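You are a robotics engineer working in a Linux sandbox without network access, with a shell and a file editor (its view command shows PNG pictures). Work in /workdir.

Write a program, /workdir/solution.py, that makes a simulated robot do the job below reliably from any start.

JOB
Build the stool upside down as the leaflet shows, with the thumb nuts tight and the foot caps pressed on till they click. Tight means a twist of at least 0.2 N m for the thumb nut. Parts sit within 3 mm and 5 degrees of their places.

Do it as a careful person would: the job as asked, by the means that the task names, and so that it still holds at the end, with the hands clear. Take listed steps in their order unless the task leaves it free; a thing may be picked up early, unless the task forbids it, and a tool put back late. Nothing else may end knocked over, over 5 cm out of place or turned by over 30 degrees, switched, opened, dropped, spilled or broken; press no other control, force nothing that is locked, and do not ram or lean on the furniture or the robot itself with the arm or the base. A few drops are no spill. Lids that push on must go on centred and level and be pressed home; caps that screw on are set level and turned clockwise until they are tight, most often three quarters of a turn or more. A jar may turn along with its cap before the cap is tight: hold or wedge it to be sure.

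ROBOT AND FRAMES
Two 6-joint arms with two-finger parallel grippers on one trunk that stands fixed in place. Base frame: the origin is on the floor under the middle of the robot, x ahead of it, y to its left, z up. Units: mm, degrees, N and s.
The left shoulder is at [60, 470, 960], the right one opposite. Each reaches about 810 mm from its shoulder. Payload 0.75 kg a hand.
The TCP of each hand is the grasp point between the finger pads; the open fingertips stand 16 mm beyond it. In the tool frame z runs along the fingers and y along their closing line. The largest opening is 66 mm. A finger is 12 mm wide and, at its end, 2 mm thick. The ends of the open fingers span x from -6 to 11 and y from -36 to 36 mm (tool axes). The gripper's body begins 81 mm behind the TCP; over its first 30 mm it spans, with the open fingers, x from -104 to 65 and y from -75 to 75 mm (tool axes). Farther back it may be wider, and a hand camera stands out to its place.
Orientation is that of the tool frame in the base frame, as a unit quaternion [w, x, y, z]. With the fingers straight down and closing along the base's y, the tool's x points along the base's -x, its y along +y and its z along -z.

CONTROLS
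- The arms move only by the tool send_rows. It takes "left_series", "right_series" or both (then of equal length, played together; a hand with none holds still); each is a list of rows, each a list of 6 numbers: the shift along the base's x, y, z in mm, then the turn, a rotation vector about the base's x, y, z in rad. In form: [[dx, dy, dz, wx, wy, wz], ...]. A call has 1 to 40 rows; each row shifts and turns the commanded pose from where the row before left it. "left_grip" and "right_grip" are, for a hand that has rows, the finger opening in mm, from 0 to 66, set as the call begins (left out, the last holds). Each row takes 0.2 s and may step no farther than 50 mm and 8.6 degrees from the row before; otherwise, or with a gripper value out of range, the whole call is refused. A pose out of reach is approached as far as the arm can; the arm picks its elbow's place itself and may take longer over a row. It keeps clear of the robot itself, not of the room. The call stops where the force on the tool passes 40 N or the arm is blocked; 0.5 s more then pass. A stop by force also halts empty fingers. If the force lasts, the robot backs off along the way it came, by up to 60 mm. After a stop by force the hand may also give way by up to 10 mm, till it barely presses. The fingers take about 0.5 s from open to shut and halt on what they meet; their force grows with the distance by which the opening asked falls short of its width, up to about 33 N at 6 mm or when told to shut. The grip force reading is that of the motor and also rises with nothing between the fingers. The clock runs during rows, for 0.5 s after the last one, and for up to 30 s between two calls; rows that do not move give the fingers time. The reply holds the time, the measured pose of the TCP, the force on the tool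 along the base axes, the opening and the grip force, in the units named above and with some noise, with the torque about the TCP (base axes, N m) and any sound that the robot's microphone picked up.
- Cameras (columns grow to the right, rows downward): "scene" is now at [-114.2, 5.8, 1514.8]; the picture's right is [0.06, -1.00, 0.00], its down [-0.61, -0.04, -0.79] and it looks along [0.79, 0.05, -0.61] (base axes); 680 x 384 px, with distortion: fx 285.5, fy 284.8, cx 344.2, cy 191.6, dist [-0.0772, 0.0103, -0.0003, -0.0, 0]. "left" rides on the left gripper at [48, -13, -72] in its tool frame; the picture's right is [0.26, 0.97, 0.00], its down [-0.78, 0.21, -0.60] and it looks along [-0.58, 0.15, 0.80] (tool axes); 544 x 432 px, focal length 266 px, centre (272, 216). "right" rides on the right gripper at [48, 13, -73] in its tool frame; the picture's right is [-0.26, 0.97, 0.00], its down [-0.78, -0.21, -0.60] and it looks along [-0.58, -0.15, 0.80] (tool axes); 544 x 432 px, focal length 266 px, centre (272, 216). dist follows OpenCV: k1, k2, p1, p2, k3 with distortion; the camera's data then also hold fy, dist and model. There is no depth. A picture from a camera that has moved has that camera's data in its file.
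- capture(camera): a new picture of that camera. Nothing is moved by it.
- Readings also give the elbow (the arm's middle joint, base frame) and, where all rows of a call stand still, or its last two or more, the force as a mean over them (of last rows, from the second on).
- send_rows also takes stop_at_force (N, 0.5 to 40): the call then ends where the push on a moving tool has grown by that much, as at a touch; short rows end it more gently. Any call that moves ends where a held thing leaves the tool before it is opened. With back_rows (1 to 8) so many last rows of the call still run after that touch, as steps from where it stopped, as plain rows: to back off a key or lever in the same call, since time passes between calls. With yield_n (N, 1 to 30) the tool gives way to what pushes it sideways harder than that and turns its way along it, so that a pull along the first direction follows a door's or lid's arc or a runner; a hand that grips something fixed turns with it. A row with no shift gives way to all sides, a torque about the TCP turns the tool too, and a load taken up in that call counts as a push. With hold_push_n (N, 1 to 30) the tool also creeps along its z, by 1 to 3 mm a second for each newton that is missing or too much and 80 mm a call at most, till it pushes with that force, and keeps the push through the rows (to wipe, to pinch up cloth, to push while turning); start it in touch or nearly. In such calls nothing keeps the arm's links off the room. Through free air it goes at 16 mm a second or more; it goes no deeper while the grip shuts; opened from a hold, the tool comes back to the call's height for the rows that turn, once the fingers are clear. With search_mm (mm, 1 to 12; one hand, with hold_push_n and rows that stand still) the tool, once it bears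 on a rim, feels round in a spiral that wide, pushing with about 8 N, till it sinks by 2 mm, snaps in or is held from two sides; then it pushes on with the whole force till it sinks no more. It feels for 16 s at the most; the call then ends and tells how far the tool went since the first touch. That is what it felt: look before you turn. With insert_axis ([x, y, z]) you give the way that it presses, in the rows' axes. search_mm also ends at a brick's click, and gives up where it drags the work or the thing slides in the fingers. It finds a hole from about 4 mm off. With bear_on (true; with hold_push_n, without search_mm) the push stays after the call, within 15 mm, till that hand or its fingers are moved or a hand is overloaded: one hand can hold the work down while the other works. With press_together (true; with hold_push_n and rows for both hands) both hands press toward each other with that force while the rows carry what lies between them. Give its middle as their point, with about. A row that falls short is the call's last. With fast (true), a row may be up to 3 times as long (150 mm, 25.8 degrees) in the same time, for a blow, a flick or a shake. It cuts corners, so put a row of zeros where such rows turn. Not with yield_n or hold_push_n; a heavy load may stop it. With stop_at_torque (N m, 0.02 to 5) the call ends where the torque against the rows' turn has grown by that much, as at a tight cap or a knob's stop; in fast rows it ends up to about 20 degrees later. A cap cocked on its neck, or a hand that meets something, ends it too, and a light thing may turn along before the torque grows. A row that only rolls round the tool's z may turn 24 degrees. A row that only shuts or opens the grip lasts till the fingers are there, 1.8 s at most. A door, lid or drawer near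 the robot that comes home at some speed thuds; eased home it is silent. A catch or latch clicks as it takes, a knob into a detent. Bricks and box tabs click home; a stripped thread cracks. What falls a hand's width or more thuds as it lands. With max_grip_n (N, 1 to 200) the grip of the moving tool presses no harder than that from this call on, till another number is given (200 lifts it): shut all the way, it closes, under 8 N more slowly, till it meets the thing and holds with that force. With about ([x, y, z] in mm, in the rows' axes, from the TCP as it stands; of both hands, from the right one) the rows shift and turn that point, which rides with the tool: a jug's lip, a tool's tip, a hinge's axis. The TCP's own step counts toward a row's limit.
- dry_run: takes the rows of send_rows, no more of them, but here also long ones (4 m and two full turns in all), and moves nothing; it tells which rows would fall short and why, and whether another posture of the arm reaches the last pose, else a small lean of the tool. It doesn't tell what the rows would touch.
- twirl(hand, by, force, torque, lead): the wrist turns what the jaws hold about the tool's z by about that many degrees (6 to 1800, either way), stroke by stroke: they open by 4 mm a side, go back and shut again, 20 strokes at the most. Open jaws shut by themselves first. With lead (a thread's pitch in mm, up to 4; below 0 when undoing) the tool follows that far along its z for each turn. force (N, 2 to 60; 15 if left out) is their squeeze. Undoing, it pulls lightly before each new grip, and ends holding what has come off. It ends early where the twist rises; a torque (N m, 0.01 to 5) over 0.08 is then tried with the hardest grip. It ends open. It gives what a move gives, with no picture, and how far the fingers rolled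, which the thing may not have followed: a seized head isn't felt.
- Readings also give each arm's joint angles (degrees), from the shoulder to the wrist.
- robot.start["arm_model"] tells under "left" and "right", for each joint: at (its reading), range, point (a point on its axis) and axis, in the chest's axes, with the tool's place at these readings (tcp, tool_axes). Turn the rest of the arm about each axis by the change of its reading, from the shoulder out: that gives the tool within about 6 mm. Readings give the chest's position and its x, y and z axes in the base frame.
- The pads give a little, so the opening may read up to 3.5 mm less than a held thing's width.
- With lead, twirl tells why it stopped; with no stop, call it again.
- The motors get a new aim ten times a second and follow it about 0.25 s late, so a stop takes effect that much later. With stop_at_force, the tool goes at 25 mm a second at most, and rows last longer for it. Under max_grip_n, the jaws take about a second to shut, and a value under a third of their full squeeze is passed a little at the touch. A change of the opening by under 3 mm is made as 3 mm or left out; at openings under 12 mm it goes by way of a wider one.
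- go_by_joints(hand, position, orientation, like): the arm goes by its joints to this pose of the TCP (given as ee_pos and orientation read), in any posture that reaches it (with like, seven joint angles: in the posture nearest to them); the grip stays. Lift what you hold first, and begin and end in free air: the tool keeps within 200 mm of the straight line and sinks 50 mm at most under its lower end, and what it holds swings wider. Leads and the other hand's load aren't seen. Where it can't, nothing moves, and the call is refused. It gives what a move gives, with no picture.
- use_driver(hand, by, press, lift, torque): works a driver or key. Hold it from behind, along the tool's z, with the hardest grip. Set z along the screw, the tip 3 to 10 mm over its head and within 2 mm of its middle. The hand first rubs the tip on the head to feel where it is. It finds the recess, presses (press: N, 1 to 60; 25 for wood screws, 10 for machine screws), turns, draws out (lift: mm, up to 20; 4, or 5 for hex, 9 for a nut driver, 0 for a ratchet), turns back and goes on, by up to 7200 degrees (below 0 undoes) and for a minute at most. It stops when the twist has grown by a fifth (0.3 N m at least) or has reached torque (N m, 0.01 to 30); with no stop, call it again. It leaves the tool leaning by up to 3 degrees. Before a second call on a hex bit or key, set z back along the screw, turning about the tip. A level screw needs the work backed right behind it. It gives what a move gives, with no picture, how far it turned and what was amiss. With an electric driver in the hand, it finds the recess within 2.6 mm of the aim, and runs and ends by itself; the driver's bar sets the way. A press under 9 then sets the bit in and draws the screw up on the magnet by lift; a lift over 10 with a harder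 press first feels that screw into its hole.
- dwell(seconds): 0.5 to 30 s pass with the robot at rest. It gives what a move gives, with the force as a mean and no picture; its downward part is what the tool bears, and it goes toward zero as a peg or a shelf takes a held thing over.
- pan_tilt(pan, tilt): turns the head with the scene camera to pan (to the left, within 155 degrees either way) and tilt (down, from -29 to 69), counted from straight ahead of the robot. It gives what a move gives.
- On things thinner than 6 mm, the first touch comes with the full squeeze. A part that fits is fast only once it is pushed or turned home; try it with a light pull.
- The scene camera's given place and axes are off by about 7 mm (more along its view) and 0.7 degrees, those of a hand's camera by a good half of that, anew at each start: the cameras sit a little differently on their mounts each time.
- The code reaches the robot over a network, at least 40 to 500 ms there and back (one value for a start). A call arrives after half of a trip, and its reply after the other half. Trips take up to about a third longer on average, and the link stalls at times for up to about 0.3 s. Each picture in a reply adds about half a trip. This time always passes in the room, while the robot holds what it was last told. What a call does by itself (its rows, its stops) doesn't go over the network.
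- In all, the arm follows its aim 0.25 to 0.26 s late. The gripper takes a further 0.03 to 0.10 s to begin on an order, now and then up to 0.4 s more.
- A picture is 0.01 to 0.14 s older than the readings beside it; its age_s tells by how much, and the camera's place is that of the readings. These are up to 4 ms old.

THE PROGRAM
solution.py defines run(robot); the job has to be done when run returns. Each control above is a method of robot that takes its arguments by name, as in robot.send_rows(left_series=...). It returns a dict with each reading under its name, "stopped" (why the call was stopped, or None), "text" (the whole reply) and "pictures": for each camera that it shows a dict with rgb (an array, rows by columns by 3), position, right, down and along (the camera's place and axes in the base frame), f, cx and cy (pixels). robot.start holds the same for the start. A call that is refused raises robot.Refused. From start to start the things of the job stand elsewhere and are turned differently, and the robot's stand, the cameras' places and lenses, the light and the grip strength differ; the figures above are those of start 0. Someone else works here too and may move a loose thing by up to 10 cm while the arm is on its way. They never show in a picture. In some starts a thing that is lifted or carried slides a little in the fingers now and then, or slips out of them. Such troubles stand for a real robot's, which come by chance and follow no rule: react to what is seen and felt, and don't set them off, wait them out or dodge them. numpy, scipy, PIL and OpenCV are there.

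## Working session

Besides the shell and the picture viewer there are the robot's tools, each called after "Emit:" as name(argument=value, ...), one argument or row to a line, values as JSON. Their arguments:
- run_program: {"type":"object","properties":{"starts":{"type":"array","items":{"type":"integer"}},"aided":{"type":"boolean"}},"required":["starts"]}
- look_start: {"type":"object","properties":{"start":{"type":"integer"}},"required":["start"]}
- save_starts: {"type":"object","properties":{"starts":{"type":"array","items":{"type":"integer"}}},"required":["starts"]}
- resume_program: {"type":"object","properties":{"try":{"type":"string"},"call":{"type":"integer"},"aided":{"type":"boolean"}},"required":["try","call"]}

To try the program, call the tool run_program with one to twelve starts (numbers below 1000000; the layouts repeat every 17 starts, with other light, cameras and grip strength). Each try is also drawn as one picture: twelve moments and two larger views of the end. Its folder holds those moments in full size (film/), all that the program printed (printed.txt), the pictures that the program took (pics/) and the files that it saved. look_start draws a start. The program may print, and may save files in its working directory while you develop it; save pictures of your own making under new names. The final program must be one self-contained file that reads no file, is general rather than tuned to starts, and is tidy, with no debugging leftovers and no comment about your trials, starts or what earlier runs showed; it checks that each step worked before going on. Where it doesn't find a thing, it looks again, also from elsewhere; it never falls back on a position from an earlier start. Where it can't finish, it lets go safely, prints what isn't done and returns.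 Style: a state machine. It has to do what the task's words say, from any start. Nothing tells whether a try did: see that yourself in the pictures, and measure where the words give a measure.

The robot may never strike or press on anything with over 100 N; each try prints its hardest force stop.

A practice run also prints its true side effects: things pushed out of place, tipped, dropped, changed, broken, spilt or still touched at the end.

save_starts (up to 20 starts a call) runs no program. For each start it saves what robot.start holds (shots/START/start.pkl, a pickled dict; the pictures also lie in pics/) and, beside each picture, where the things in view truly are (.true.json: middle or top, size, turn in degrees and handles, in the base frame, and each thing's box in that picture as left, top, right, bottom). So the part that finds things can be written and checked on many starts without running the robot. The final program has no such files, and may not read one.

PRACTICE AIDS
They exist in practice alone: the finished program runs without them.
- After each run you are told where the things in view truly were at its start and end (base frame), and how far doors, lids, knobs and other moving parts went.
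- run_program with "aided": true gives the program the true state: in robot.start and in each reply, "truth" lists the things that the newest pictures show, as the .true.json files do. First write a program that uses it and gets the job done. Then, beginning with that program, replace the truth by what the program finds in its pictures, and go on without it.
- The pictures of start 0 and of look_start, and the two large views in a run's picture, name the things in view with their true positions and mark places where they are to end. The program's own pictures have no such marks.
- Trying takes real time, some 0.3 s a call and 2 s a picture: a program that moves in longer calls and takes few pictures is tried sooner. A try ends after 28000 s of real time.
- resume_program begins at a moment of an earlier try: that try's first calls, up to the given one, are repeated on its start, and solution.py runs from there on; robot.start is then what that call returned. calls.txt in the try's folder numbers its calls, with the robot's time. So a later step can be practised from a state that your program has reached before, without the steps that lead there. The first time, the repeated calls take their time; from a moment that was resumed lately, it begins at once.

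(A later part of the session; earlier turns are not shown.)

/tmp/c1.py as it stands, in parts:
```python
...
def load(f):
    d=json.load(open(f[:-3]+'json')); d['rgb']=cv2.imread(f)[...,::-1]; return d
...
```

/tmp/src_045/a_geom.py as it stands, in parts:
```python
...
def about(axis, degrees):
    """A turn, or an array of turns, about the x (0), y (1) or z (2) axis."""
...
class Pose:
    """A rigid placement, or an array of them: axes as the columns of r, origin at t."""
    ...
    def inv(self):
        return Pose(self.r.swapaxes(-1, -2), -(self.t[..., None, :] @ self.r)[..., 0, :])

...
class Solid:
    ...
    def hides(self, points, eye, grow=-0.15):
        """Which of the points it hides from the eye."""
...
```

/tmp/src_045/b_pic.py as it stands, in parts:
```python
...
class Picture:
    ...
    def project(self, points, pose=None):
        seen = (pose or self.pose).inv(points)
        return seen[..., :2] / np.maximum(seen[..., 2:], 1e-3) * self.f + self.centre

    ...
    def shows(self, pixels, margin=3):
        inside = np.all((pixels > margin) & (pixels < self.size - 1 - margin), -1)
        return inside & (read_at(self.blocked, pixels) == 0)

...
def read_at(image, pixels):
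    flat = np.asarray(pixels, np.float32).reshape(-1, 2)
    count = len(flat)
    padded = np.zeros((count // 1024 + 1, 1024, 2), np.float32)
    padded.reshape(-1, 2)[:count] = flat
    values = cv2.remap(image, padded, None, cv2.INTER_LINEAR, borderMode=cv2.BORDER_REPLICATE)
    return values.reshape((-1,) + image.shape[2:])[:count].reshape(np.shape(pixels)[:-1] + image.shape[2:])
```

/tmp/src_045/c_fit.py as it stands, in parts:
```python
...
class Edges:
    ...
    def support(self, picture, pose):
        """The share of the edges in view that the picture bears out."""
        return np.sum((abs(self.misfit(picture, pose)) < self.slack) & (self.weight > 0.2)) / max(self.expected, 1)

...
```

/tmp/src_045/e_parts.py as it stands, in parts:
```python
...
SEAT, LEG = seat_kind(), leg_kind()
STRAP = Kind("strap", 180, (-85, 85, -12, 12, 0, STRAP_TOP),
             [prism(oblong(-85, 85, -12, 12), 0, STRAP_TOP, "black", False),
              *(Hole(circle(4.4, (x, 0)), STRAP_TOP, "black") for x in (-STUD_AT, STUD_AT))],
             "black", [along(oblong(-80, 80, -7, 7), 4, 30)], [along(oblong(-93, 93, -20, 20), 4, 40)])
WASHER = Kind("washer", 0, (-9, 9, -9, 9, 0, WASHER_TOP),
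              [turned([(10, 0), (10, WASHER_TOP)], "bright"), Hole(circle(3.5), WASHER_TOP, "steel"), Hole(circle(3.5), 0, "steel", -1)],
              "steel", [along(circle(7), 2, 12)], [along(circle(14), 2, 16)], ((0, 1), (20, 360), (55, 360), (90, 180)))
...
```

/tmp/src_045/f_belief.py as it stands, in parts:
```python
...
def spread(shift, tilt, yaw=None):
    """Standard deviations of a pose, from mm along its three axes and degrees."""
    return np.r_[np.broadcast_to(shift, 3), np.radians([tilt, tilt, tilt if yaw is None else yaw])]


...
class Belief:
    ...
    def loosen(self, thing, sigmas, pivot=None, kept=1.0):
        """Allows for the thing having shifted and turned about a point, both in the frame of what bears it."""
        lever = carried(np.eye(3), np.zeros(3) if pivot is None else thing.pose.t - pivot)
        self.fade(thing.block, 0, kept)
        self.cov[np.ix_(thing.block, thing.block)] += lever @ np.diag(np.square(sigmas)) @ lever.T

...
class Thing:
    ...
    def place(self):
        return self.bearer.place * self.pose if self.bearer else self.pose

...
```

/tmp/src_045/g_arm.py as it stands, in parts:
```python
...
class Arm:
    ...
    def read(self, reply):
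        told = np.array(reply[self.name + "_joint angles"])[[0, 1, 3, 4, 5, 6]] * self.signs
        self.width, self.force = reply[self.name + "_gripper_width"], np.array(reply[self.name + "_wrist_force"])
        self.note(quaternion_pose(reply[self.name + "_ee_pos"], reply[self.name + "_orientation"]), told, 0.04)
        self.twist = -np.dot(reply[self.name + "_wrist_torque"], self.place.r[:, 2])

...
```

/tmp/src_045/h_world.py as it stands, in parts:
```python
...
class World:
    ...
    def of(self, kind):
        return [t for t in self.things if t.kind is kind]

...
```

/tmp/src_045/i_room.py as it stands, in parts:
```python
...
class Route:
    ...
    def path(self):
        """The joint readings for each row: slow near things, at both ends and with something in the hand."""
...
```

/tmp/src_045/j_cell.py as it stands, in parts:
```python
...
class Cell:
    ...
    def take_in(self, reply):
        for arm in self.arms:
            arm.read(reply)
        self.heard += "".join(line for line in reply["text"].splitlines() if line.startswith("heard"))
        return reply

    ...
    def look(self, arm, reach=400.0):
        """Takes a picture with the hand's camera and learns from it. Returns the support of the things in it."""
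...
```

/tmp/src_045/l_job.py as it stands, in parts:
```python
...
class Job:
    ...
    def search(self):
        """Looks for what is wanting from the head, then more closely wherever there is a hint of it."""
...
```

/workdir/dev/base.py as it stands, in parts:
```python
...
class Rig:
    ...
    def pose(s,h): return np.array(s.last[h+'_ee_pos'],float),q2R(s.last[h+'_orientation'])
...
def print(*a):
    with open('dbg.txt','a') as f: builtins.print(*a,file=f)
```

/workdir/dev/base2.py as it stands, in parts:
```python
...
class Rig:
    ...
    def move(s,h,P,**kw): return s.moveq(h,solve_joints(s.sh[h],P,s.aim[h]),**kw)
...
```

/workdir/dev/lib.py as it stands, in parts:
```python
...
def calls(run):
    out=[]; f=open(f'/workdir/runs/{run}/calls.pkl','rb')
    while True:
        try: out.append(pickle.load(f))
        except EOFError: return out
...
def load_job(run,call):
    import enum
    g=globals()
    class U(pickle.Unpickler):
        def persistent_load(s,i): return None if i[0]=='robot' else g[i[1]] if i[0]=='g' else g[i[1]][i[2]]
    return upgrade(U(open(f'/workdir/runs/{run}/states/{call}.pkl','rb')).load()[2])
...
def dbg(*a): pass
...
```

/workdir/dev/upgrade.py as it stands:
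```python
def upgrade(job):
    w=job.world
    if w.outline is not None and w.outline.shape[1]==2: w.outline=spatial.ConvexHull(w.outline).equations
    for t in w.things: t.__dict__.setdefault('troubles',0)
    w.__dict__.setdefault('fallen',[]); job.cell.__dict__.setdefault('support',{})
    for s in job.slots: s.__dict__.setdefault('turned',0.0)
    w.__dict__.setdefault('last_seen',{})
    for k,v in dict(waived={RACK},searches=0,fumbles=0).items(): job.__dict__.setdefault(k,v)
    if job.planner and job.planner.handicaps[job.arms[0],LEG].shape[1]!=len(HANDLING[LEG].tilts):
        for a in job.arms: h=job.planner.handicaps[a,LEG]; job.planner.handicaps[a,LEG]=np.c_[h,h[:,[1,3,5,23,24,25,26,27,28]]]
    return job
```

View /tmp/a.png

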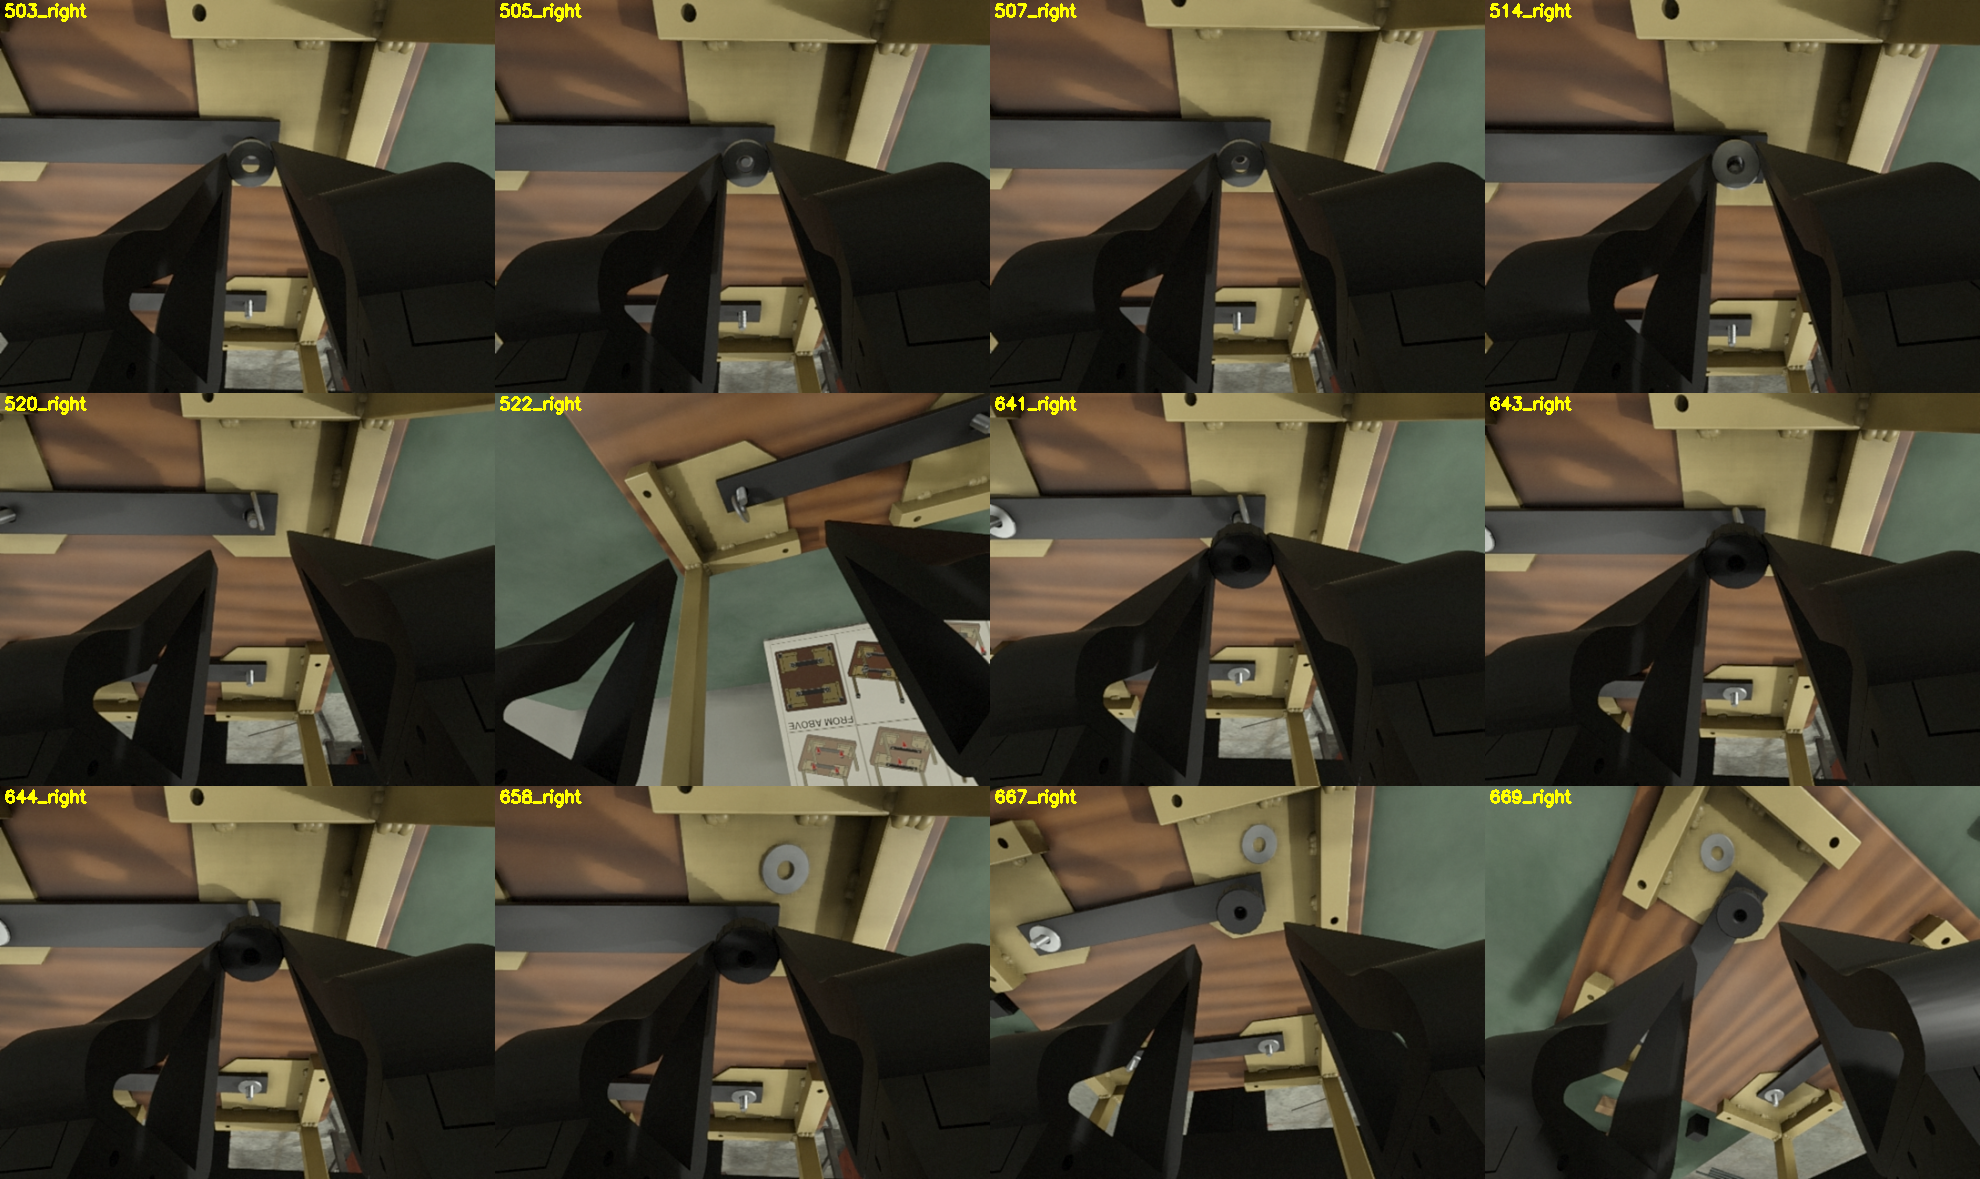

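View /tmp/b.png

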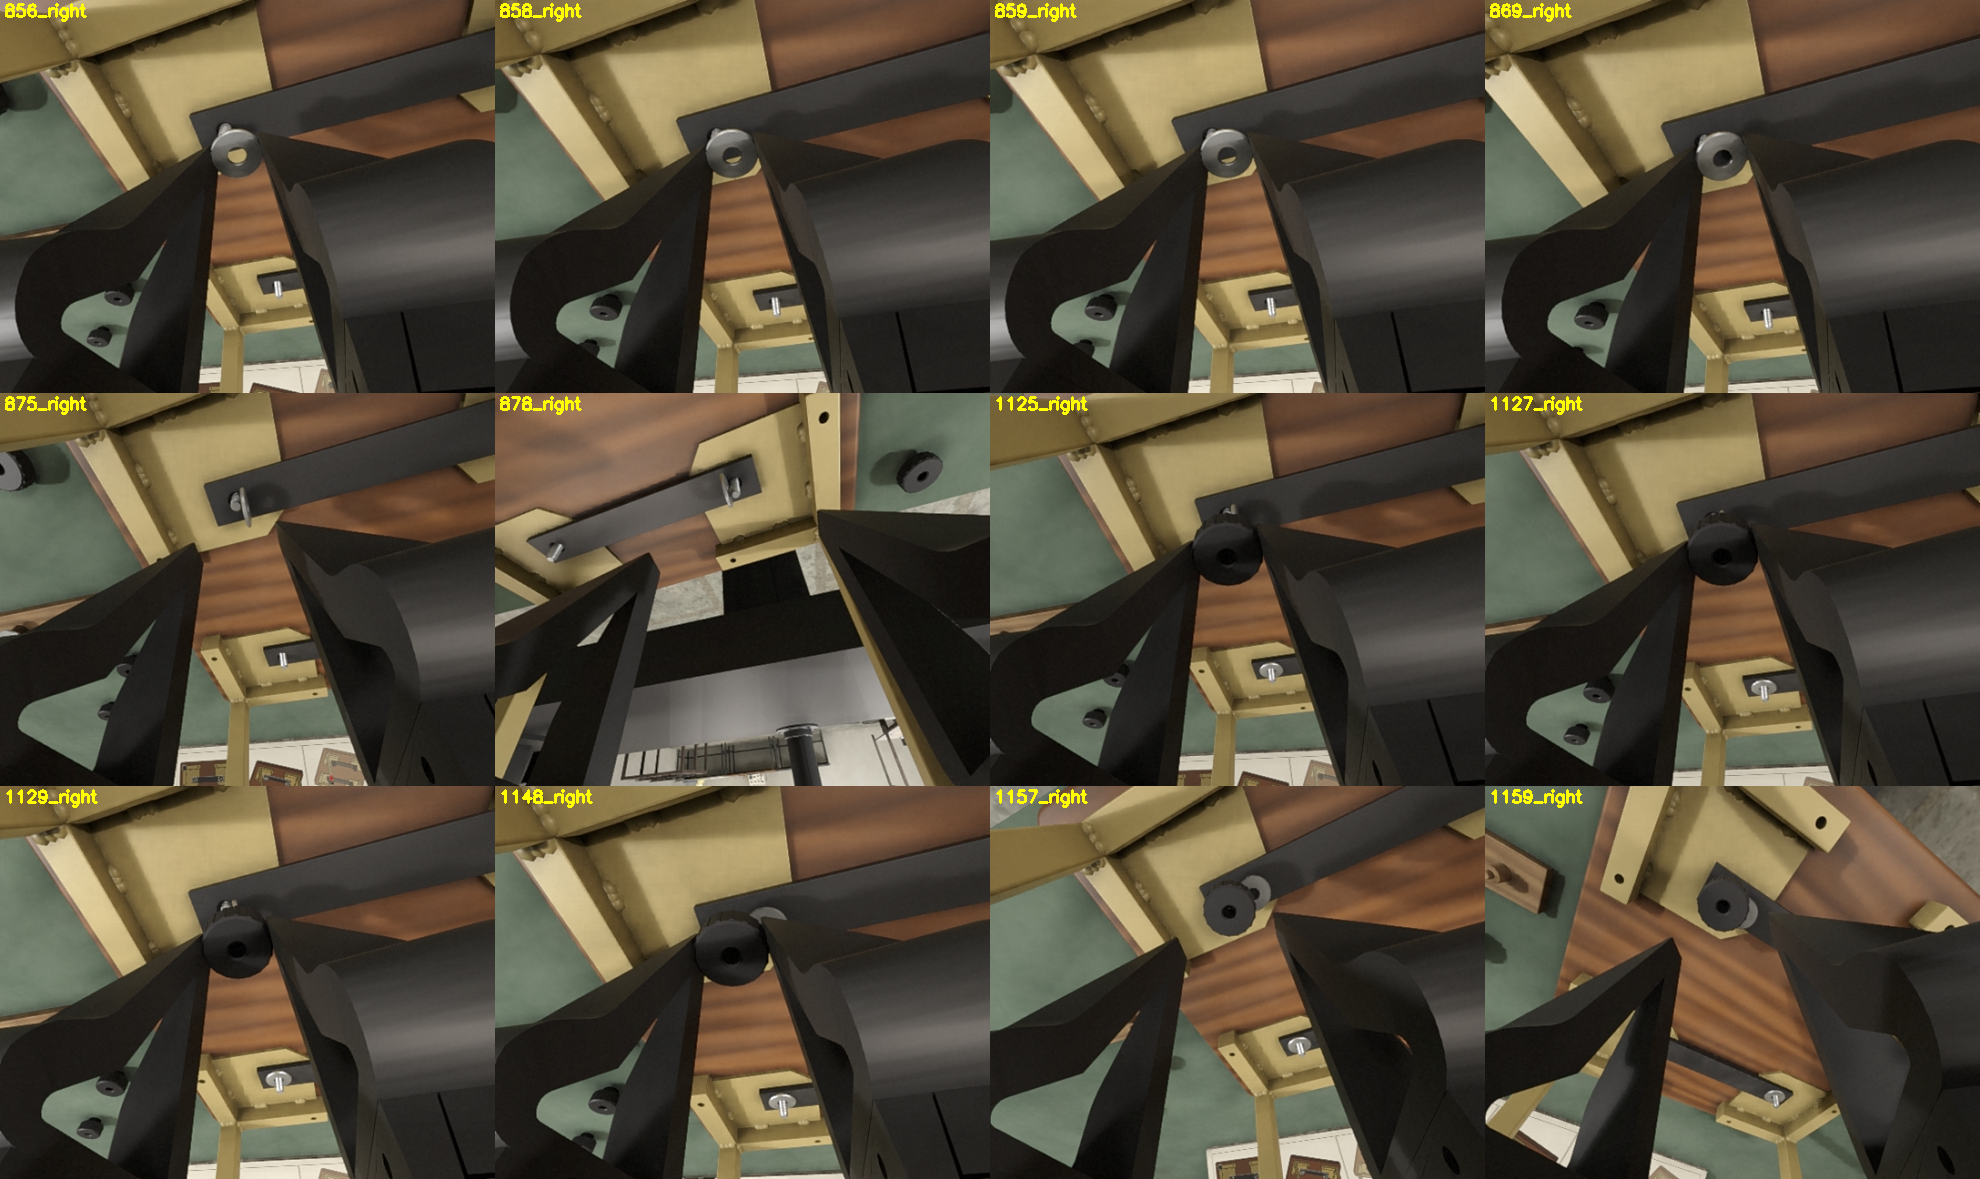

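```bash
cd /workdir && cat src/c_fit.py; sed -n 1,108p src/f_find.py; sed -n 135,165p src/g_arm.py
```

```text
# ---------------------------------------------------------------- fitting shapes to pictures

class Edges:
    """Points on a shape's edges, each with the line in a picture on which it was found."""

    def __init__(self, picture, shape, pose, reach, screens=(), step=3.0):
        eye = pose.inv(picture.pose.t)
        found = [self._sample(part, eye, picture.f / step) for part in shape]
        self.part = np.concatenate([np.full(len(f[0]), k) for k, f in enumerate(found)])
        self.points, tangents, self.outline = (np.concatenate(c) for c in zip(*found))
        world = pose(self.points)
        self.pixels = picture.project(world)
        keep = picture.shows(self.pixels) & (picture.pose.inv(world)[:, 2] > 15)
        for other, place in [(shape, pose), *screens]:
            index = np.flatnonzero(keep)
            local, other_eye = place.inv(world[index]), place.inv(picture.pose.t)
            for part in other:
                if isinstance(part, Solid):
                    keep[index[part.hides(local, other_eye)]] = False
        ahead = picture.project(pose(self.points + 0.05 * tangents))
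        normals = unit((ahead - self.pixels)[:, ::-1] * (1, -1))
        inward = np.array([part.centre for part in shape])[self.part] - self.points
        inward = picture.project(pose(self.points + 0.05 * unit(inward))) - self.pixels
        self.normals = normals * -np.sign(np.sum(normals * inward, 1))[:, None]
        self.shift, self.weight = np.zeros((2, len(world)))
        self.slack = np.maximum(0.55 * picture.f / np.linalg.norm(self.points - eye, axis=1), 1)
        self._keep(keep)
        paints = np.array([part.paint for part in shape])[self.part]
        for paint in np.unique(paints):
            k = paints == paint
            self.shift[k], self.weight[k] = picture.seek(self.pixels[k], self.normals[k], self.outline[k], paint, reach)
        self.expected = len(self.points)
        rims = {paint: self.outline & (paints == paint) for paint in np.unique(paints)}
        self.rims = [(paint, self.points[k], self.normals[k]) for paint, k in rims.items()]
        self._keep(self.weight > 0.05)
        self.pixels = self.pixels + self.normals * self.shift[:, None]

    @staticmethod
    def _sample(part, eye, density):
        index, outline = part.edges(eye)
        a, b = part.starts[index], part.ends[index]
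        length = np.minimum(np.linalg.norm(unit(a - eye) - unit(b - eye), axis=1) * density, 60)
        ends = np.cumsum(length)
        total = length.sum()
        count = max(int(total), min(int(2.5 * total), 20))
        marks = (np.arange(count) + 0.5) * total / max(count, 1)
        k = np.searchsorted(ends, marks)
        share = 1 - (ends[k] - marks) / length[k]
        return a[k] + share[:, None] * (b - a)[k], unit(b - a)[k], outline[k]

    def _keep(self, keep):
        for name in ("part", "points", "outline", "pixels", "normals", "shift", "weight", "slack"):
            setattr(self, name, getattr(self, name)[keep])

    def misfit(self, picture, pose, camera=None):
        return np.sum((picture.project(pose(self.points), camera) - self.pixels) * self.normals, 1)

    def support(self, picture, pose):
        """The share of the edges in view that the picture bears out."""
        return np.sum((abs(self.misfit(picture, pose)) < self.slack) & (self.weight > 0.2)) / max(self.expected, 1)

    def closeness(self, picture, pose):
        """Like the support, but the higher the nearer and the clearer the edges are."""
        return np.sum(np.sqrt(self.weight) * np.exp(-(self.misfit(picture, pose) / (0.6 * self.slack)) ** 2)) / self.expected

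    def equations(self, picture, pose, scale):
        """Normal equations for a shift and turn of the shape; a common thickening of its outline is left free."""
        world = pose(self.points)
        seen = picture.pose.inv(world)
        slope = np.c_[self.normals, -np.sum(self.normals * seen[:, :2], 1) / seen[:, 2]] * picture.f / seen[:, 2:]
        slope = slope @ picture.pose.r.T
        rows = np.c_[slope, np.cross(world - pose.t, slope), self.outline]
        misfit = self.misfit(picture, pose)
        scale = np.maximum(scale, 0.44 * self.slack)
        weight = self.weight / (1 + (misfit / scale) ** 2) / (0.6 * np.maximum(scale, 0.5)) ** 2
        weight *= (1 + len(weight) / 12) ** -0.6
        normal, pull = rows.T @ (rows * weight[:, None]), rows.T @ (weight * misfit)
        share = normal[:6, 6] / (normal[6, 6] + 16 / self.slack.mean() ** 6)
        return normal[:6, :6] - np.outer(share, normal[6, :6]), pull[:6] - share * pull[6]


# ---------------------------------------------------------------- spotting things in a picture

def tint(picture, paint, points):
    """From 1 where the picture shows this paint at these points to -1 where it shows another; 0 where it can't tell."""
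    pixels = picture.project(points)
    shade = read_at(picture.paint[paint], pixels) * (read_at(picture.claimed, pixels) == 0)
    return np.clip(3 * shade - 1, -1, 1) * picture.shows(pixels)


def claim(picture, things, margin=1):
    """Sets aside the pixels that these things account for."""
    picture.claimed[:] = 0
    for thing in things:
        for box in thing.kind.boxes:
            picture.cover(picture.claimed, thing.place(grid(*box)), margin)


def likeness(picture, kind, pose):
    """How well the colours in the picture suit a thing at this pose, up to 1."""
    return (tint(picture, kind.paint, pose(kind.inside)).mean(-1) - tint(picture, kind.paint, pose(kind.outside)).mean(-1)) / 2


def contrast(picture, kind, near, poses, reach):
    """For each of many poses near one, how well the colour changes across the thing's outline, within so many pixels."""
    total = np.zeros(poses.t.shape[:-1])
    for paint, points, normals in Edges(picture, kind.shape, near, 2, step=5.0).rims:
        pixels = picture.project(poses(points))
        inner, outer = (read_at(picture.shade(paint, reach / 2.5), pixels + side * reach * normals / 2) for side in (-1, 1))
        total += np.sum((inner - outer) * picture.shows(pixels), -1)
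    return total


def hunt(picture, things, moves, low, high):
    """Of the moves made from numbers between these bounds, the one after which the things' outlines suit the picture best."""
    dice, found = np.random.default_rng(0), Pose()
    tries = dice.uniform(low, high, (3000, len(low)))
    for reach in (9, 6, 4, 2.5):
        moved = moves(tries)
        best = np.argsort(-sum(contrast(picture, t.kind, found * t.place, moved * t.place, reach) for t in things))[:int(8 * reach)]
        found = moved[best[0]]
        tries = np.clip(dice.normal(tries[dice.choice(best, 1500)], reach * np.subtract(high, low) / 200), low, high)
    return found


def shine(picture, kind, pose):
    """How much lighter than its surroundings a thing at this pose is, as a logarithm."""
    inside, outside = (np.median(read_at(picture.grey, picture.project(pose(points)))) for points in (kind.inside, kind.outside))
    return math.log(inside / outside)


def spot(picture, kind, area, level, least):
    """Likely poses of upright things of this kind in an area (x0, x1, y0, y1) at this height, the likeliest first."""
    probes = np.vstack([kind.inside, kind.outside])
    weights = np.r_[np.full(len(kind.inside), 0.5 / len(kind.inside)), np.full(len(kind.outside), -0.5 / len(kind.outside))]
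    radius = np.linalg.norm(probes[:, :2], axis=1).max()
    step = float(np.clip(radius / 30, 2.5, 5))
    pad = int(radius / step) + 1
    xs, ys = (np.arange(low - pad * step, high + pad * step, step) for low, high in np.reshape(area, (2, 2)))
    floor = np.stack(np.meshgrid(xs, ys, [level], indexing="ij"), -1)[:, :, 0]
    layers = {z: tint(picture, kind.paint, floor + z * Z).astype(np.float32) for z in np.unique(probes[:, 2])}
    rows, columns = len(xs) - 2 * pad, len(ys) - 2 * pad
    yaws = np.arange(0, kind.period, math.degrees(2 * step / radius)) if radius > 40 else np.zeros(1)
    best, best_yaw = np.full((2, rows, columns), -1, np.float32)
    for yaw in yaws:
        places = np.round(probes @ about(2, yaw).T[:, :2] / step).astype(int) + pad
        total = np.zeros((rows, columns), np.float32)
        for (i, j), z, weight in zip(places, probes[:, 2], weights.tolist()):
            total += weight * layers[z][i:i + rows, j:j + columns]
        best_yaw[total > best] = yaw
        best = np.maximum(best, total)
    found = []
    apart = 1.4 * np.min(np.ptp(kind.corners, axis=0)[:2]) / 2 + 4
    for i, j in sorted(np.argwhere((best == ndimage.maximum_filter(best, 5)) & (best > least)), key=lambda k: -best[tuple(k)]):
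        pose = Pose.flat(*floor[i + pad, j + pad], best_yaw[i, j])
        if all(np.linalg.norm(pose.t - other.t) > apart for other in found):
            found.append(pose)
    return found


def look_alikes(kind, pose):
    """The poses at which a thing covers much the same ground as at this one."""
    return [pose * Pose.flat(*kind.middle, yaw) * Pose(None, -kind.middle) for yaw in ((0, 90, 180, 270) if kind is LEG else (0,))]


def fit_alone(pictures, kind, pose, sigmas, screens=(), pivot=None):
    """Fits one shape, free by so much in the pivot's frame, to pictures whose cameras are known.
    Returns its pose, its support, and how close the fit is."""
    start, pivot = pose, pivot or Pose(None, pose.t)
    root = np.linalg.inv(carried(pivot.r, pose.t - pivot.t) * np.maximum(sigmas, 1e-5))
    prior = root.T @ root
    for reach in (5, 3, 2, 2):
        found = [(Edges(picture, kind.shape, pose, reach, screens, 2.0), picture) for picture in pictures]
        found = [(edges, picture) for edges, picture in found if edges.expected >= 12 and len(edges.points) >= 5]
        if not found:
            return pose, 0.0, 0.0
        for scale in (0.5, 0.3):
            normal, pull = map(sum, zip(*(edges.equations(picture, pose, reach * scale) for edges, picture in found)))
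            pose = pose.nudged(-np.linalg.solve(normal + prior, pull + prior @ pose.minus(start)))
    return pose, *np.mean([(edges.support(picture, pose), edges.closeness(picture, pose)) for edges, picture in found], 0)


def blots(picture, kind, level):
    """The middles, at this height, of the unclaimed patches of a thing's paint that are not too large or small for it."""
    mask = (picture.paint[kind.paint] > 0.45) & (picture.claimed == 0) & (picture.blocked == 0)
    _, _, stats, pixels = cv2.connectedComponentsWithStats(cv2.morphologyEx(mask.astype(np.uint8), cv2.MORPH_OPEN, np.ones((2, 2))))
    points = picture.on_level(pixels[1:], level)
            def misfit(e):
                off = np.sum((picture.project(points, self.given_mount.nudged(e)) - pixels) * normals, 1)
                return np.r_[off * np.sqrt(weight) * 8 / reach, e / spread(6.0, 0.3)]

            error = optimize.least_squares(misfit, error, loss="soft_l1", x_scale=spread(1.0, 0.3)).x
        self.camera.pose = self.given_mount.nudged(error)
        return np.mean((abs(shift) < 1) & (weight > 0.2))

    def develop(self, data):
        """A picture from the hand's camera, placed where it truly was taken and with the fingers masked."""
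        picture = Picture(data, self.cast)
        self.cast = picture.cast
        self.note(picture.given * self.given_mount.inv, self.q, 1.0)
        self.mask_fingers(picture, self.width)
        return picture

    def mask_fingers(self, picture, width):
        picture.pose = self.camera.place
        for hull, side in itertools.product(FINGER_HULLS, (1, -1)):
            picture.cover(picture.blocked, self.place((hull + (0, width / 2, 0)) * (1, side, 1)))

    # friction and strength

    @property
    def bears(self):
        """Whether the hand bears down on something."""
        return self.force[2] + self.load > 7.5

    def burden(self, q):
        links = Links(self.shoulder, q)
        return links.burden(self.load, links.tool(self.load_at))
```

```bash
cd /workdir && cat > dev/rep.py <<'E'
exec(open('/workdir/dev/lib.py').read())
import time
class Run:
    def __init__(s,run):
        s.run=run; s.C=calls(run); s.by={c:(n,kw,r) for c,n,kw,r in s.C}
        fs=[f for f in sorted(glob.glob(f'/workdir/runs/{run}/pics/*.json'),key=lambda f:int(os.path.basename(f).split('_')[0])) if not os.path.basename(f).startswith('000')]
        s.f=dict(zip([c for c,n,kw,r in s.C if n=='capture'],fs)); s.log=open(f'/workdir/runs/{run}/dbg.txt').read().splitlines()
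    def pic(s,c):
        d=json.load(open(s.f[c])); d['rgb']=cv2.imread(s.f[c][:-4]+'png')[...,::-1]; return d
    def states(s,name): return [int(l.split()[0]) for l in s.log if '=== '+name in l]
    def play(s,job,c0,looks=1):
        """feeds recorded replies after call c0 till so many hand looks are made"""
        c=c0
        while looks:
            c+=1
            if c not in s.by: continue
            n,kw,r=s.by[c]
            if n=='capture':
                if kw['camera']=='scene': continue
                arm=next(a for a in job.arms if a.name==kw['camera']); d=s.pic(c)
                job.cell.robot=type('R',(),dict(capture=lambda self,camera:{'pictures':{camera:d}}))()
                job.cell.look(arm); looks-=1
            elif n!='dry_run': job.cell.take_in(r)
        return c
E
cat > /tmp/t2.py <<'E'
exec(open('/workdir/dev/rep.py').read())
def metric(p,w,place,yaw):
    a=np.radians(np.r_[-40:41:10,140:221:10]+yaw); d=np.c_[np.cos(a),np.sin(a),0*a]
    inner,outer=place.t+7.5*d+2*Z,place.t+12.5*d
    seat=w.seat; ok=p.shows(p.project(inner))&p.shows(p.project(outer))
    for t in [seat]+w.of(LEG):
      for part in t.shape:
        if isinstance(part,Solid):
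            for pts in (inner,outer): ok&=~part.hides(t.place.inv(pts+0.3*Z),t.place.inv(p.pose.t))
    if ok.sum()<9: return None
    v=np.log(read_at(p.grey,p.project(inner))/read_at(p.grey,p.project(outer)))[ok]
    return np.percentile(v,25),np.percentile(abs(v),25),np.median(v)
out=[]
for run in sys.argv[1:]:
    R=Run(run)
    for c in R.states('CHECK'):
        job=load_job(run,c)
        if job.move.thing.kind not in (WASHER,STRAP): continue
        c1=R.play(job,c); p=job.cell.picture; w=job.world; yaw=(w.seat.place*job.slots[4].pose).yaw
        for s in job.slots[6:10]:
            pl=w.seat.place*s.pose; th=job.move.thing if s is job.move.slot else s.thing
            if not any(np.linalg.norm(t.place.inv(pl.t)[1:])<8 for t in w.of(STRAP)): continue
            m=metric(p,w,th.place if th else pl,yaw); dist=np.linalg.norm(pl.t-p.pose.t)
            if m and dist<260: out.append((run,c1,'new' if s is job.move.slot else 'old' if th else 'bare',dist,job.cell.support.get(th,-1),*m))
pickle.dump(out,open('/tmp/w_%s.pkl'%sys.argv[1],'wb'))
E
time (python3 /tmp/t2.py 042_start{256,257,258,260,261} 036_start{252,253} & python3 /tmp/t2.py 042_start{263,264,266,271} 046_start{276,284} 036_start{250,251}; wait) 2>&1 | tail -5
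python3 - <<'E'
import pickle,glob,numpy as np
o=sum((pickle.load(open(f,'rb')) for f in glob.glob('/tmp/w_0*.pkl')),[])
for k in ('new','old','bare'):
    a=np.array([r[3:] for r in o if r[2]==k]); print(k,len(a)); print(np.percentile(a,[0,5,15,50,85,95,100],axis=0).round(2).T)
for r in o:
    if r[2]=='new' and r[5]<0.3 or r[2]=='bare' and r[6]>0.06: print(r[:3],np.round(r[3:],2))
E
```

```text
new 54
[[137.57 139.16 140.2  145.36 150.49 152.16 154.41]
 [  0.53   0.78   0.88   0.94   0.98   1.     1.  ]
 [  0.68   0.72   0.76   0.86   0.97   1.01   1.02]
 [  0.68   0.72   0.76   0.86   0.97   1.01   1.02]
 [  0.75   0.79   0.81   0.91   1.01   1.04   1.08]]
old 25
[[ 1.9870e+02  2.0112e+02  2.0471e+02  2.1119e+02  2.3311e+02  2.3575e+02
   2.3642e+02]
 [-1.0000e+00  2.7000e-01  3.5000e-01  7.1000e-01  9.0000e-01  9.3000e-01
   9.6000e-01]
 [ 1.8000e-01  2.9000e-01  3.7000e-01  8.2000e-01  9.6000e-01  1.0000e+00
   1.1000e+00]
 [ 1.8000e-01  2.9000e-01  3.7000e-01  8.2000e-01  9.6000e-01  1.0000e+00
   1.1000e+00]
 [ 2.0000e-01  3.6000e-01  4.7000e-01  9.5000e-01  1.0300e+00  1.1100e+00
   1.1200e+00]]
bare 81
[[ 1.0936e+02  1.2338e+02  1.2766e+02  1.9289e+02  2.1868e+02  2.3079e+02
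   2.3947e+02]
 [-1.0000e+00 -1.0000e+00 -1.0000e+00 -1.0000e+00 -1.0000e+00 -1.0000e+00
  -1.0000e+00]
 [-5.9000e-01 -3.1000e-01 -2.0000e-01 -9.0000e-02  0.0000e+00  5.0000e-02
   2.2000e-01]
 [ 1.0000e-02  1.0000e-02  2.0000e-02  6.0000e-02  1.1000e-01  1.5000e-01
   2.2000e-01]
 [-2.5000e-01 -1.9000e-01 -1.5000e-01 -4.0000e-02  1.2000e-01  4.3000e-01
   7.0000e-01]]
('042_start256', 289, 'bare') [ 2.0171e+02 -1.0000e+00 -2.9000e-01  6.0000e-02 -1.0000e-01]
('042_start256', 289, 'bare') [ 1.2675e+02 -1.0000e+00 -9.0000e-02  6.0000e-02 -7.0000e-02]
('042_start256', 317, 'bare') [ 2.0077e+02 -1.0000e+00 -4.0000e-02  1.1000e-01  1.1000e-01]
('042_start256', 378, 'bare') [ 2.0489e+02 -1.0000e+00 -1.7000e-01  8.0000e-02 -1.5000e-01]
('042_start257', 411, 'bare') [ 2.117e+02 -1.000e+00 -5.900e-01  7.000e-02 -2.300e-01]
('042_start257', 411, 'bare') [ 1.2436e+02 -1.0000e+00 -1.2000e-01  7.0000e-02 -9.0000e-02]
('042_start257', 450, 'bare') [ 1.906e+02 -1.000e+00 -4.000e-02  6.000e-02  7.000e-02]
('042_start257', 501, 'bare') [ 2.2647e+02 -1.0000e+00  2.1000e-01  2.1000e-01  7.0000e-01]
('042_start258', 186, 'bare') [ 1.2508e+02 -1.0000e+00 -1.5000e-01  7.0000e-02 -1.1000e-01]
('042_start260', 324, 'bare') [ 1.9351e+02 -1.0000e+00 -1.4000e-01  7.0000e-02 -1.1000e-01]
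('042_start260', 324, 'bare') [ 1.2386e+02 -1.0000e+00 -1.2000e-01  9.0000e-02 -1.0000e-01]
('042_start260', 421, 'bare') [ 2.1036e+02 -1.0000e+00 -4.7000e-01  1.4000e-01 -1.8000e-01]
('042_start261', 222, 'bare') [ 1.2826e+02 -1.0000e+00 -1.8000e-01  1.0000e-01 -1.5000e-01]
('042_start261', 250, 'bare') [ 2.1143e+02 -1.0000e+00 -1.0000e-01  1.2000e-01  9.0000e-02]
('036_start252', 365, 'bare') [ 1.9041e+02 -1.0000e+00 -2.5000e-01  1.0000e-01 -1.7000e-01]
('036_start252', 413, 'bare') [ 2.0876e+02 -1.0000e+00 -3.0000e-02  7.0000e-02  4.4000e-01]
('036_start252', 456, 'bare') [ 2.0664e+02 -1.0000e+00  1.0000e-02  9.0000e-02  1.2000e-01]
('036_start253', 302, 'bare') [ 1.8849e+02 -1.0000e+00 -7.0000e-02  7.0000e-02  1.3000e-01]
('036_start253', 302, 'bare') [ 1.2698e+02 -1.0000e+00 -1.1000e-01  8.0000e-02 -9.0000e-02]
('036_start253', 353, 'bare') [ 1.8963e+02 -1.0000e+00  0.0000e+00  7.0000e-02  1.5000e-01]
('036_start253', 426, 'bare') [ 2.3273e+02 -1.0000e+00  3.0000e-02  1.2000e-01  3.5000e-01]
('042_start263', 327, 'bare') [ 1.1487e+02 -1.0000e+00 -2.3000e-01  7.0000e-02 -1.0000e-01]
('042_start264', 316, 'bare') [ 1.9604e+02 -1.0000e+00 -7.0000e-02  9.0000e-02  1.1000e-01]
('042_start264', 316, 'bare') [ 1.3484e+02 -1.0000e+00 -1.4000e-01  1.1000e-01 -1.2000e-01]
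('042_start264', 386, 'bare') [ 2.2304e+02 -1.0000e+00 -9.0000e-02  9.0000e-02 -1.0000e-02]
('042_start266', 422, 'bare') [ 1.9084e+02 -1.0000e+00  5.0000e-02  7.0000e-02  2.4000e-01]
('042_start266', 422, 'bare') [133.07  -1.    -0.23   0.19  -0.21]
('042_start271', 306, 'bare') [ 1.9164e+02 -1.0000e+00  1.2000e-01  1.9000e-01  4.7000e-01]
('046_start276', 443, 'bare') [199.31  -1.     0.22   0.22   0.5 ]
('046_start276', 496, 'bare') [ 1.2261e+02 -1.0000e+00 -4.5000e-01  1.1000e-01 -2.1000e-01]
('046_start276', 496, 'bare') [ 2.0253e+02 -1.0000e+00  7.0000e-02  1.0000e-01  4.3000e-01]
('046_start284', 283, 'bare') [ 1.836e+02 -1.000e+00 -1.200e-01  6.000e-02 -7.000e-02]
('036_start250', 258, 'bare') [ 1.9289e+02 -1.0000e+00 -6.0000e-02  8.0000e-02  1.6000e-01]
('036_start250', 258, 'bare') [128.14  -1.    -0.18   0.13  -0.15]
('036_start251', 297, 'bare') [ 1.9997e+02 -1.0000e+00 -3.2000e-01  1.5000e-01 -1.8000e-01]
('036_start251', 297, 'bare') [129.29  -1.    -0.19   0.15  -0.16]
('036_start251', 341, 'bare') [119.49  -1.    -0.31   0.14  -0.25]
real	0m42.086s
user	1m22.988s
sys	0m0.266s
```

```bash
cd /workdir && cat > /tmp/t3.py <<'E'
exec(open('/workdir/dev/rep.py').read())
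out=[]; rng=np.random.default_rng(1)
def parts(job): 
    w=job.world; return {t:s for t,s in job.cell.support.items() if t is w.seat or t.bearer is w.seat and not t.loose}
for run in sys.argv[1:]:
    R=Run(run)
    for c in R.states('FIT')[2:16:2]:
        ref=None
        for k in range(3):
            job=load_job(run,c); w=job.world; seat=w.seat
            job.belief.loosen(seat, spread((0.7, 0.7, 0), 0, 0.2))
            if k: a=rng.integers(4)*90+rng.normal()*12; seat.pose=seat.pose*Pose(None,about(2,a)@X*rng.uniform(4,9))
            t=time.time(); R.play(job,c,2); t=time.time()-t
            rel=job.move.arm.place.inv*seat.place*job.move.slot.pose
            if not k: ref=rel
            s=list(parts(job).values()) or [0]
            out.append((run,c,job.move.thing.kind.name,k,np.linalg.norm(rel.t-ref.t),max(s),np.mean(s),t,np.round(s,2)))
pickle.dump(out,open('/tmp/s_%s.pkl'%sys.argv[1],'wb'))
E
cat > /tmp/t3r.py <<'E'
import pickle,glob,numpy as np
np.set_printoptions(suppress=True,linewidth=200)
o=sum((pickle.load(open(f,'rb')) for f in glob.glob('/tmp/s_0*.pkl')),[])
a=np.array([r[5:8] for r in o if r[3]==0]); print(len(a),np.percentile(a,[0,5,15,50,85],axis=0).round(2).T)
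bad=[r for r in o if r[3] and r[4]>1.5]; print(len(bad),'of',sum(r[3]>0 for r in o))
for r in bad: print(r[:3],'%.1f'%r[4],r[8])
E
rm -f /tmp/s_0*; time (python3 /tmp/t3.py 042_start{256,257,258} & python3 /tmp/t3.py 042_start{263,264,266} ; wait) 2>&1 | tail -5; python3 /tmp/t3r.py
python3 - <<'E'
import glob,re,numpy as np
v=[]
for f in glob.glob('/workdir/runs/04[26]_*/dbg.txt')+glob.glob('/workdir/runs/036_*/dbg.txt'):
    L=open(f).read().splitlines(); kind=None; last=[]
    for l in L:
        if ' PICK ' in l and '===' not in l: kind=l.split()[3]; last=[]
        m=re.search(r'\| held ([\d.]+)',l)
        if m: last.append(float(m.group(1)))
        if '  entered True' in l and kind=='washer' and len(last)>1: v.append(last[-2:])
v=np.array(v); print(len(v),np.percentile(v,[0,3,10,25,50],axis=0).round(2).T)
E
```

```text
42 [[0.6  0.64 0.76 0.88 0.96]
 [0.45 0.5  0.54 0.65 0.81]
 [0.32 0.54 0.68 1.15 2.48]]
33 of 84
('042_start263', 256, 'strap') 4.8 [0.69 0.32 0.4 ]
('042_start263', 256, 'strap') 3.2 [0.72 0.35 0.26]
('042_start263', 338, 'washer') 3.1 [0.04 0.24 0.42 0.88 0.38]
('042_start263', 338, 'washer') 3.2 [0.04 0.24 0.42 0.88 0.37]
('042_start263', 423, 'washer') 3.9 [0.   0.46 0.33 0.49 0.43 0.26]
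('042_start263', 665, 'nut') 4.7 [0.55 0.33 0.11 0.05 0.33 0.26 0.34]
('042_start263', 665, 'nut') 8.9 [0.54 0.24 0.   0.   0.32 0.47 0.25 0.3 ]
('042_start263', 895, 'nut') 6.3 [0.   0.06 0.38 0.12 0.52 0.   0.05 0.14]
('042_start263', 895, 'nut') 7.1 [0.8  0.28 0.21 0.04 0.   0.23 0.2 ]
('042_start264', 300, 'strap') 4.8 [0.95 0.66 0.47]
('042_start264', 374, 'washer') 7.8 [0.46 0.23 0.57 0.62 0.5  0.22]
('042_start264', 374, 'washer') 7.8 [0.46 0.23 0.57 0.61 0.5  0.22]
('042_start264', 429, 'washer') 5.5 [0.23 0.3  0.39 0.75]
('042_start264', 429, 'washer') 4.6 [0.24 0.31 0.35 0.77]
('042_start264', 518, 'nut') 6.1 [0.6  0.27 0.6  0.73 0.63 0.32 0.35 0.23]
('042_start266', 405, 'strap') 9.2 [0.96 0.13 0.42]
('042_start266', 878, 'nut') 7.1 [0.   0.35 0.06 0.15 0.38 0.68 0.17]
('042_start256', 272, 'strap') 5.0 [1.   0.53 0.39]
('042_start256', 417, 'washer') 3.6 [0.57 0.3  0.46 0.04 0.45]
('042_start256', 490, 'nut') 6.8 [0.46 0.25 0.23 0.04 0.38 0.14]
('042_start256', 782, 'nut') 4.8 [1.   0.67 0.18 0.08 0.  ]
('042_start256', 782, 'nut') 9.0 [0.57 0.47 0.21 0.09 0.18]
('042_start257', 389, 'strap') 5.0 [0.9  0.55 0.41]
('042_start257', 624, 'nut') 6.5 [0.53 0.2  0.19 0.41 0.15 0.01 0.23]
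('042_start257', 624, 'nut') 7.0 [0.   0.36 0.31 0.08 0.66 0.31 0.   0.38]
('042_start257', 883, 'nut') 8.4 [0.48 0.12 0.08 0.   0.1 ]
('042_start258', 101, 'leg') 8.0 [0.29]
('042_start258', 168, 'strap') 5.7 [0.95 0.67 0.42]
('042_start258', 227, 'washer') 7.1 [0.69 0.21 0.4  0.19 0.23 0.02]
('042_start258', 283, 'washer') 3.7 [0.45 0.22 0.26]
('042_start258', 359, 'washer') 3.3 [0.38 0.38 1.   0.13]
('042_start258', 566, 'nut') 1.9 [0.67 0.68 0.28 0.08 0.12 0.64 0.45 0.92]
('042_start258', 566, 'nut') 7.7 [0.   0.46 0.18 0.53 0.   0.1  0.16]
74 [[0.55 0.62 0.67 0.75 0.83]
 [0.57 0.65 0.7  0.8  0.9 ]]
real	1m49.519s
user	3m36.270s
sys	0m0.504s
```

```bash
cd /workdir && sed -n 1,122p src/g_arm.py
```

```text
# ---------------------------------------------------------------- an arm with its hand and camera

GRIP = np.array([3.0, 0.0, 14.0])
FINGER_EDGES = [((8.13, 2.34, 16), (17.41, 22.43, -30), 0.5, 16), ((8, 0, 16.3), (-1, 0, 16.3), 0.85, 6),
                ((-1.79, 0, 16), (-25.75, 6.71, -50), 0.95, 20)]
FINGER_HULLS = [np.array([(8.2, 0, 16.3), (-1.9, 0, 16.3), (8.2, 2.3, 16.3), (-1.9, 2.3, 16.3), (-30, 7.9, -62), (-19, 34, -62),
                          (17.4, 22.4, -30), (21, 3.8, -21), (20, 8, -62), (20, 34, -62)]),
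                np.array([(x, y, z) for x, z in ((20, -38), (26, -41), (30, -46), (32, -52), (29, -66), (0, -66)) for y in (7, 25)])]
OFFSETS, BASE, FLEX, WRIST, LOCAL = slice(0, 6), slice(6, 12), slice(12, 18), slice(18, 24), slice(24, 30)
LOCAL_SPREAD = spread(0.6, 0.12)
ERROR_SPREAD = np.r_[(1.8, 1.2, 1.2, 4, 3, 5), spread(2.5, 0.2, 0.01), (0, 0.15, 0.3, 1.5, 1.5, 0), spread(0.8, 0.2), LOCAL_SPREAD]
USUAL_LOADS = np.array([0, 6.5, 3.4, 0, 0.15, 0])
STIFFNESS = np.array([1.7, 3.0, 4.5, 1.0, 1.5, 0.5])
MOST_LAG = 6.3
SHIFT_GRID = np.array(list(itertools.product(range(-4, 5), repeat=3)))


def quaternion_pose(position, q):
    return Pose(Rotation.from_quat([q[1], q[2], q[3], q[0]]).as_matrix(), position)


class Arm:
    """Knows where the hand truly is from the readings, and makes up for the friction of the joints."""

    def __init__(self, name, start, belief):
        self.name, self.side, self.belief = name, SIDES[name], belief
        self.shoulder = np.array([60.0, 470.0 * self.side, 960.0])
        self.signs = np.array([-self.side, 1, 1, -self.side, 1, -self.side])
        self.errors = np.zeros(30)
        belief.add(self, ERROR_SPREAD)
        self.q = None
        self.read(start)
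        self.aim = self.q.copy()
        self.bias, self.ripple = np.zeros((2, 6))
        self.load, self.load_at, self.strength = 0.0, GRIP, 10.3
        picture = Picture(start["pictures"][name])
        self.cast = picture.cast
        self.given_mount = quaternion_pose(start[name + "_ee_pos"], start[name + "_orientation"]).inv * picture.given
        self.camera = Thing(self.given_mount, self)
        belief.add(self.camera, np.zeros(6))
        self.held, self.parked, self.sliding = None, False, False

    # readings

    def read(self, reply):
        told = np.array(reply[self.name + "_joint angles"])[[0, 1, 3, 4, 5, 6]] * self.signs
        self.width, self.force = reply[self.name + "_gripper_width"], np.array(reply[self.name + "_wrist_force"])
        self.note(quaternion_pose(reply[self.name + "_ee_pos"], reply[self.name + "_orientation"]), told, 0.04)
        self.twist = -np.dot(reply[self.name + "_wrist_torque"], self.place.r[:, 2])

    def note(self, tool, told, sigma):
        """Takes the joint angles from a reading of the tool's pose and a coarser one of their own."""
        links = Links(self.shoulder, told)
        scale = 1 / spread(0.06, 0.035)
        rows = np.vstack([links.rates(links.tool.t) * scale[:, None], np.eye(6) / sigma])
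        q = told + np.linalg.lstsq(rows, np.r_[tool.minus(links.tool) * scale, np.zeros(6)], rcond=None)[0]
        if self.q is not None:
            kept = math.exp(-np.linalg.norm((q - self.q) * (1, 1, 0.7, 0.5, 0.5, 0.3)) / 20)
            self.belief.fade(self.block[LOCAL], LOCAL_SPREAD, kept)
            self.errors[LOCAL] *= kept
        self.q = q
        self.correct(0)

    # the true pose

    def correct(self, change):
        if np.any(change) or np.isscalar(change):
            self.errors += change
            self.place = self.true_pose(self.q)

    def true_links(self, q):
        loads = Links(self.shoulder, q).loads() - USUAL_LOADS
        return Links(self.shoulder, q + self.errors[OFFSETS] + self.errors[FLEX] * loads), loads

    def true_pose(self, q):
        base = Pose(None, self.shoulder).nudged(self.errors[BASE]) * Pose(None, -self.shoulder)
        return (base * self.true_links(q)[0].tool * Pose().nudged(self.errors[WRIST])).nudged(self.errors[LOCAL])

    def rates(self, point, size):
        links, loads = self.true_links(self.q)
        joints, lever = links.rates(point), point - self.place.t
        rates = np.zeros((6, size))
        rates[:, self.block] = np.c_[joints, carried(np.eye(3), point - self.shoulder), joints * loads,
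                                     carried(self.place.r, lever), carried(np.eye(3), lever)]
        return rates

    def as_read(self, q):
        """True joint angles with the wrist's as they will be read, since its range goes by the readings."""
        return q - self.errors[OFFSETS] * (0, 0, 0, 1, 1, 1)

    def joints_for(self, tool, near):
        """The readings at which the tool truly has this pose."""
        offsets, goal = self.errors[OFFSETS], tool
        for _ in range(3):
            near = solve_joints(self.shoulder, goal, None if near is None else near + offsets) - offsets
            if past_ends(near, 0):
                raise NoWay("out of reach")
            goal = goal.nudged(tool.minus(self.true_pose(near)))
        return near

    # the camera

    def finger_points(self):
        points, tangents = [], []
        for side, (a, b, share, count) in itertools.product((1, -1), FINGER_EDGES):
            a, b = ((np.array(p) + (0, self.width / 2, 0)) * (1, side, 1) for p in (a, b))
            points.append(a + (b - a) * np.linspace(0.06, share, count)[:, None])
            tangents.append(np.tile(unit(b - a), (count, 1)))
        return np.vstack(points), np.vstack(tangents)

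    def find_mount(self, picture):
        """Finds where the camera sits on the hand from the outline of the fingers. Returns how well that fits."""
        points, tangents = self.finger_points()
        inner = np.c_[np.full(len(points), 5.0), np.sign(points[:, 1]) * (self.width / 2 + 4), np.minimum(points[:, 2], 10) - 3]

        def outline(mount):
            pixels = picture.project(points, mount)
            normals = unit((picture.project(points + 0.01 * tangents, mount) - pixels)[:, ::-1] * (1, -1))
            return pixels, normals * -np.sign(np.sum(normals * (picture.project(inner, mount) - pixels), 1))[:, None]
```

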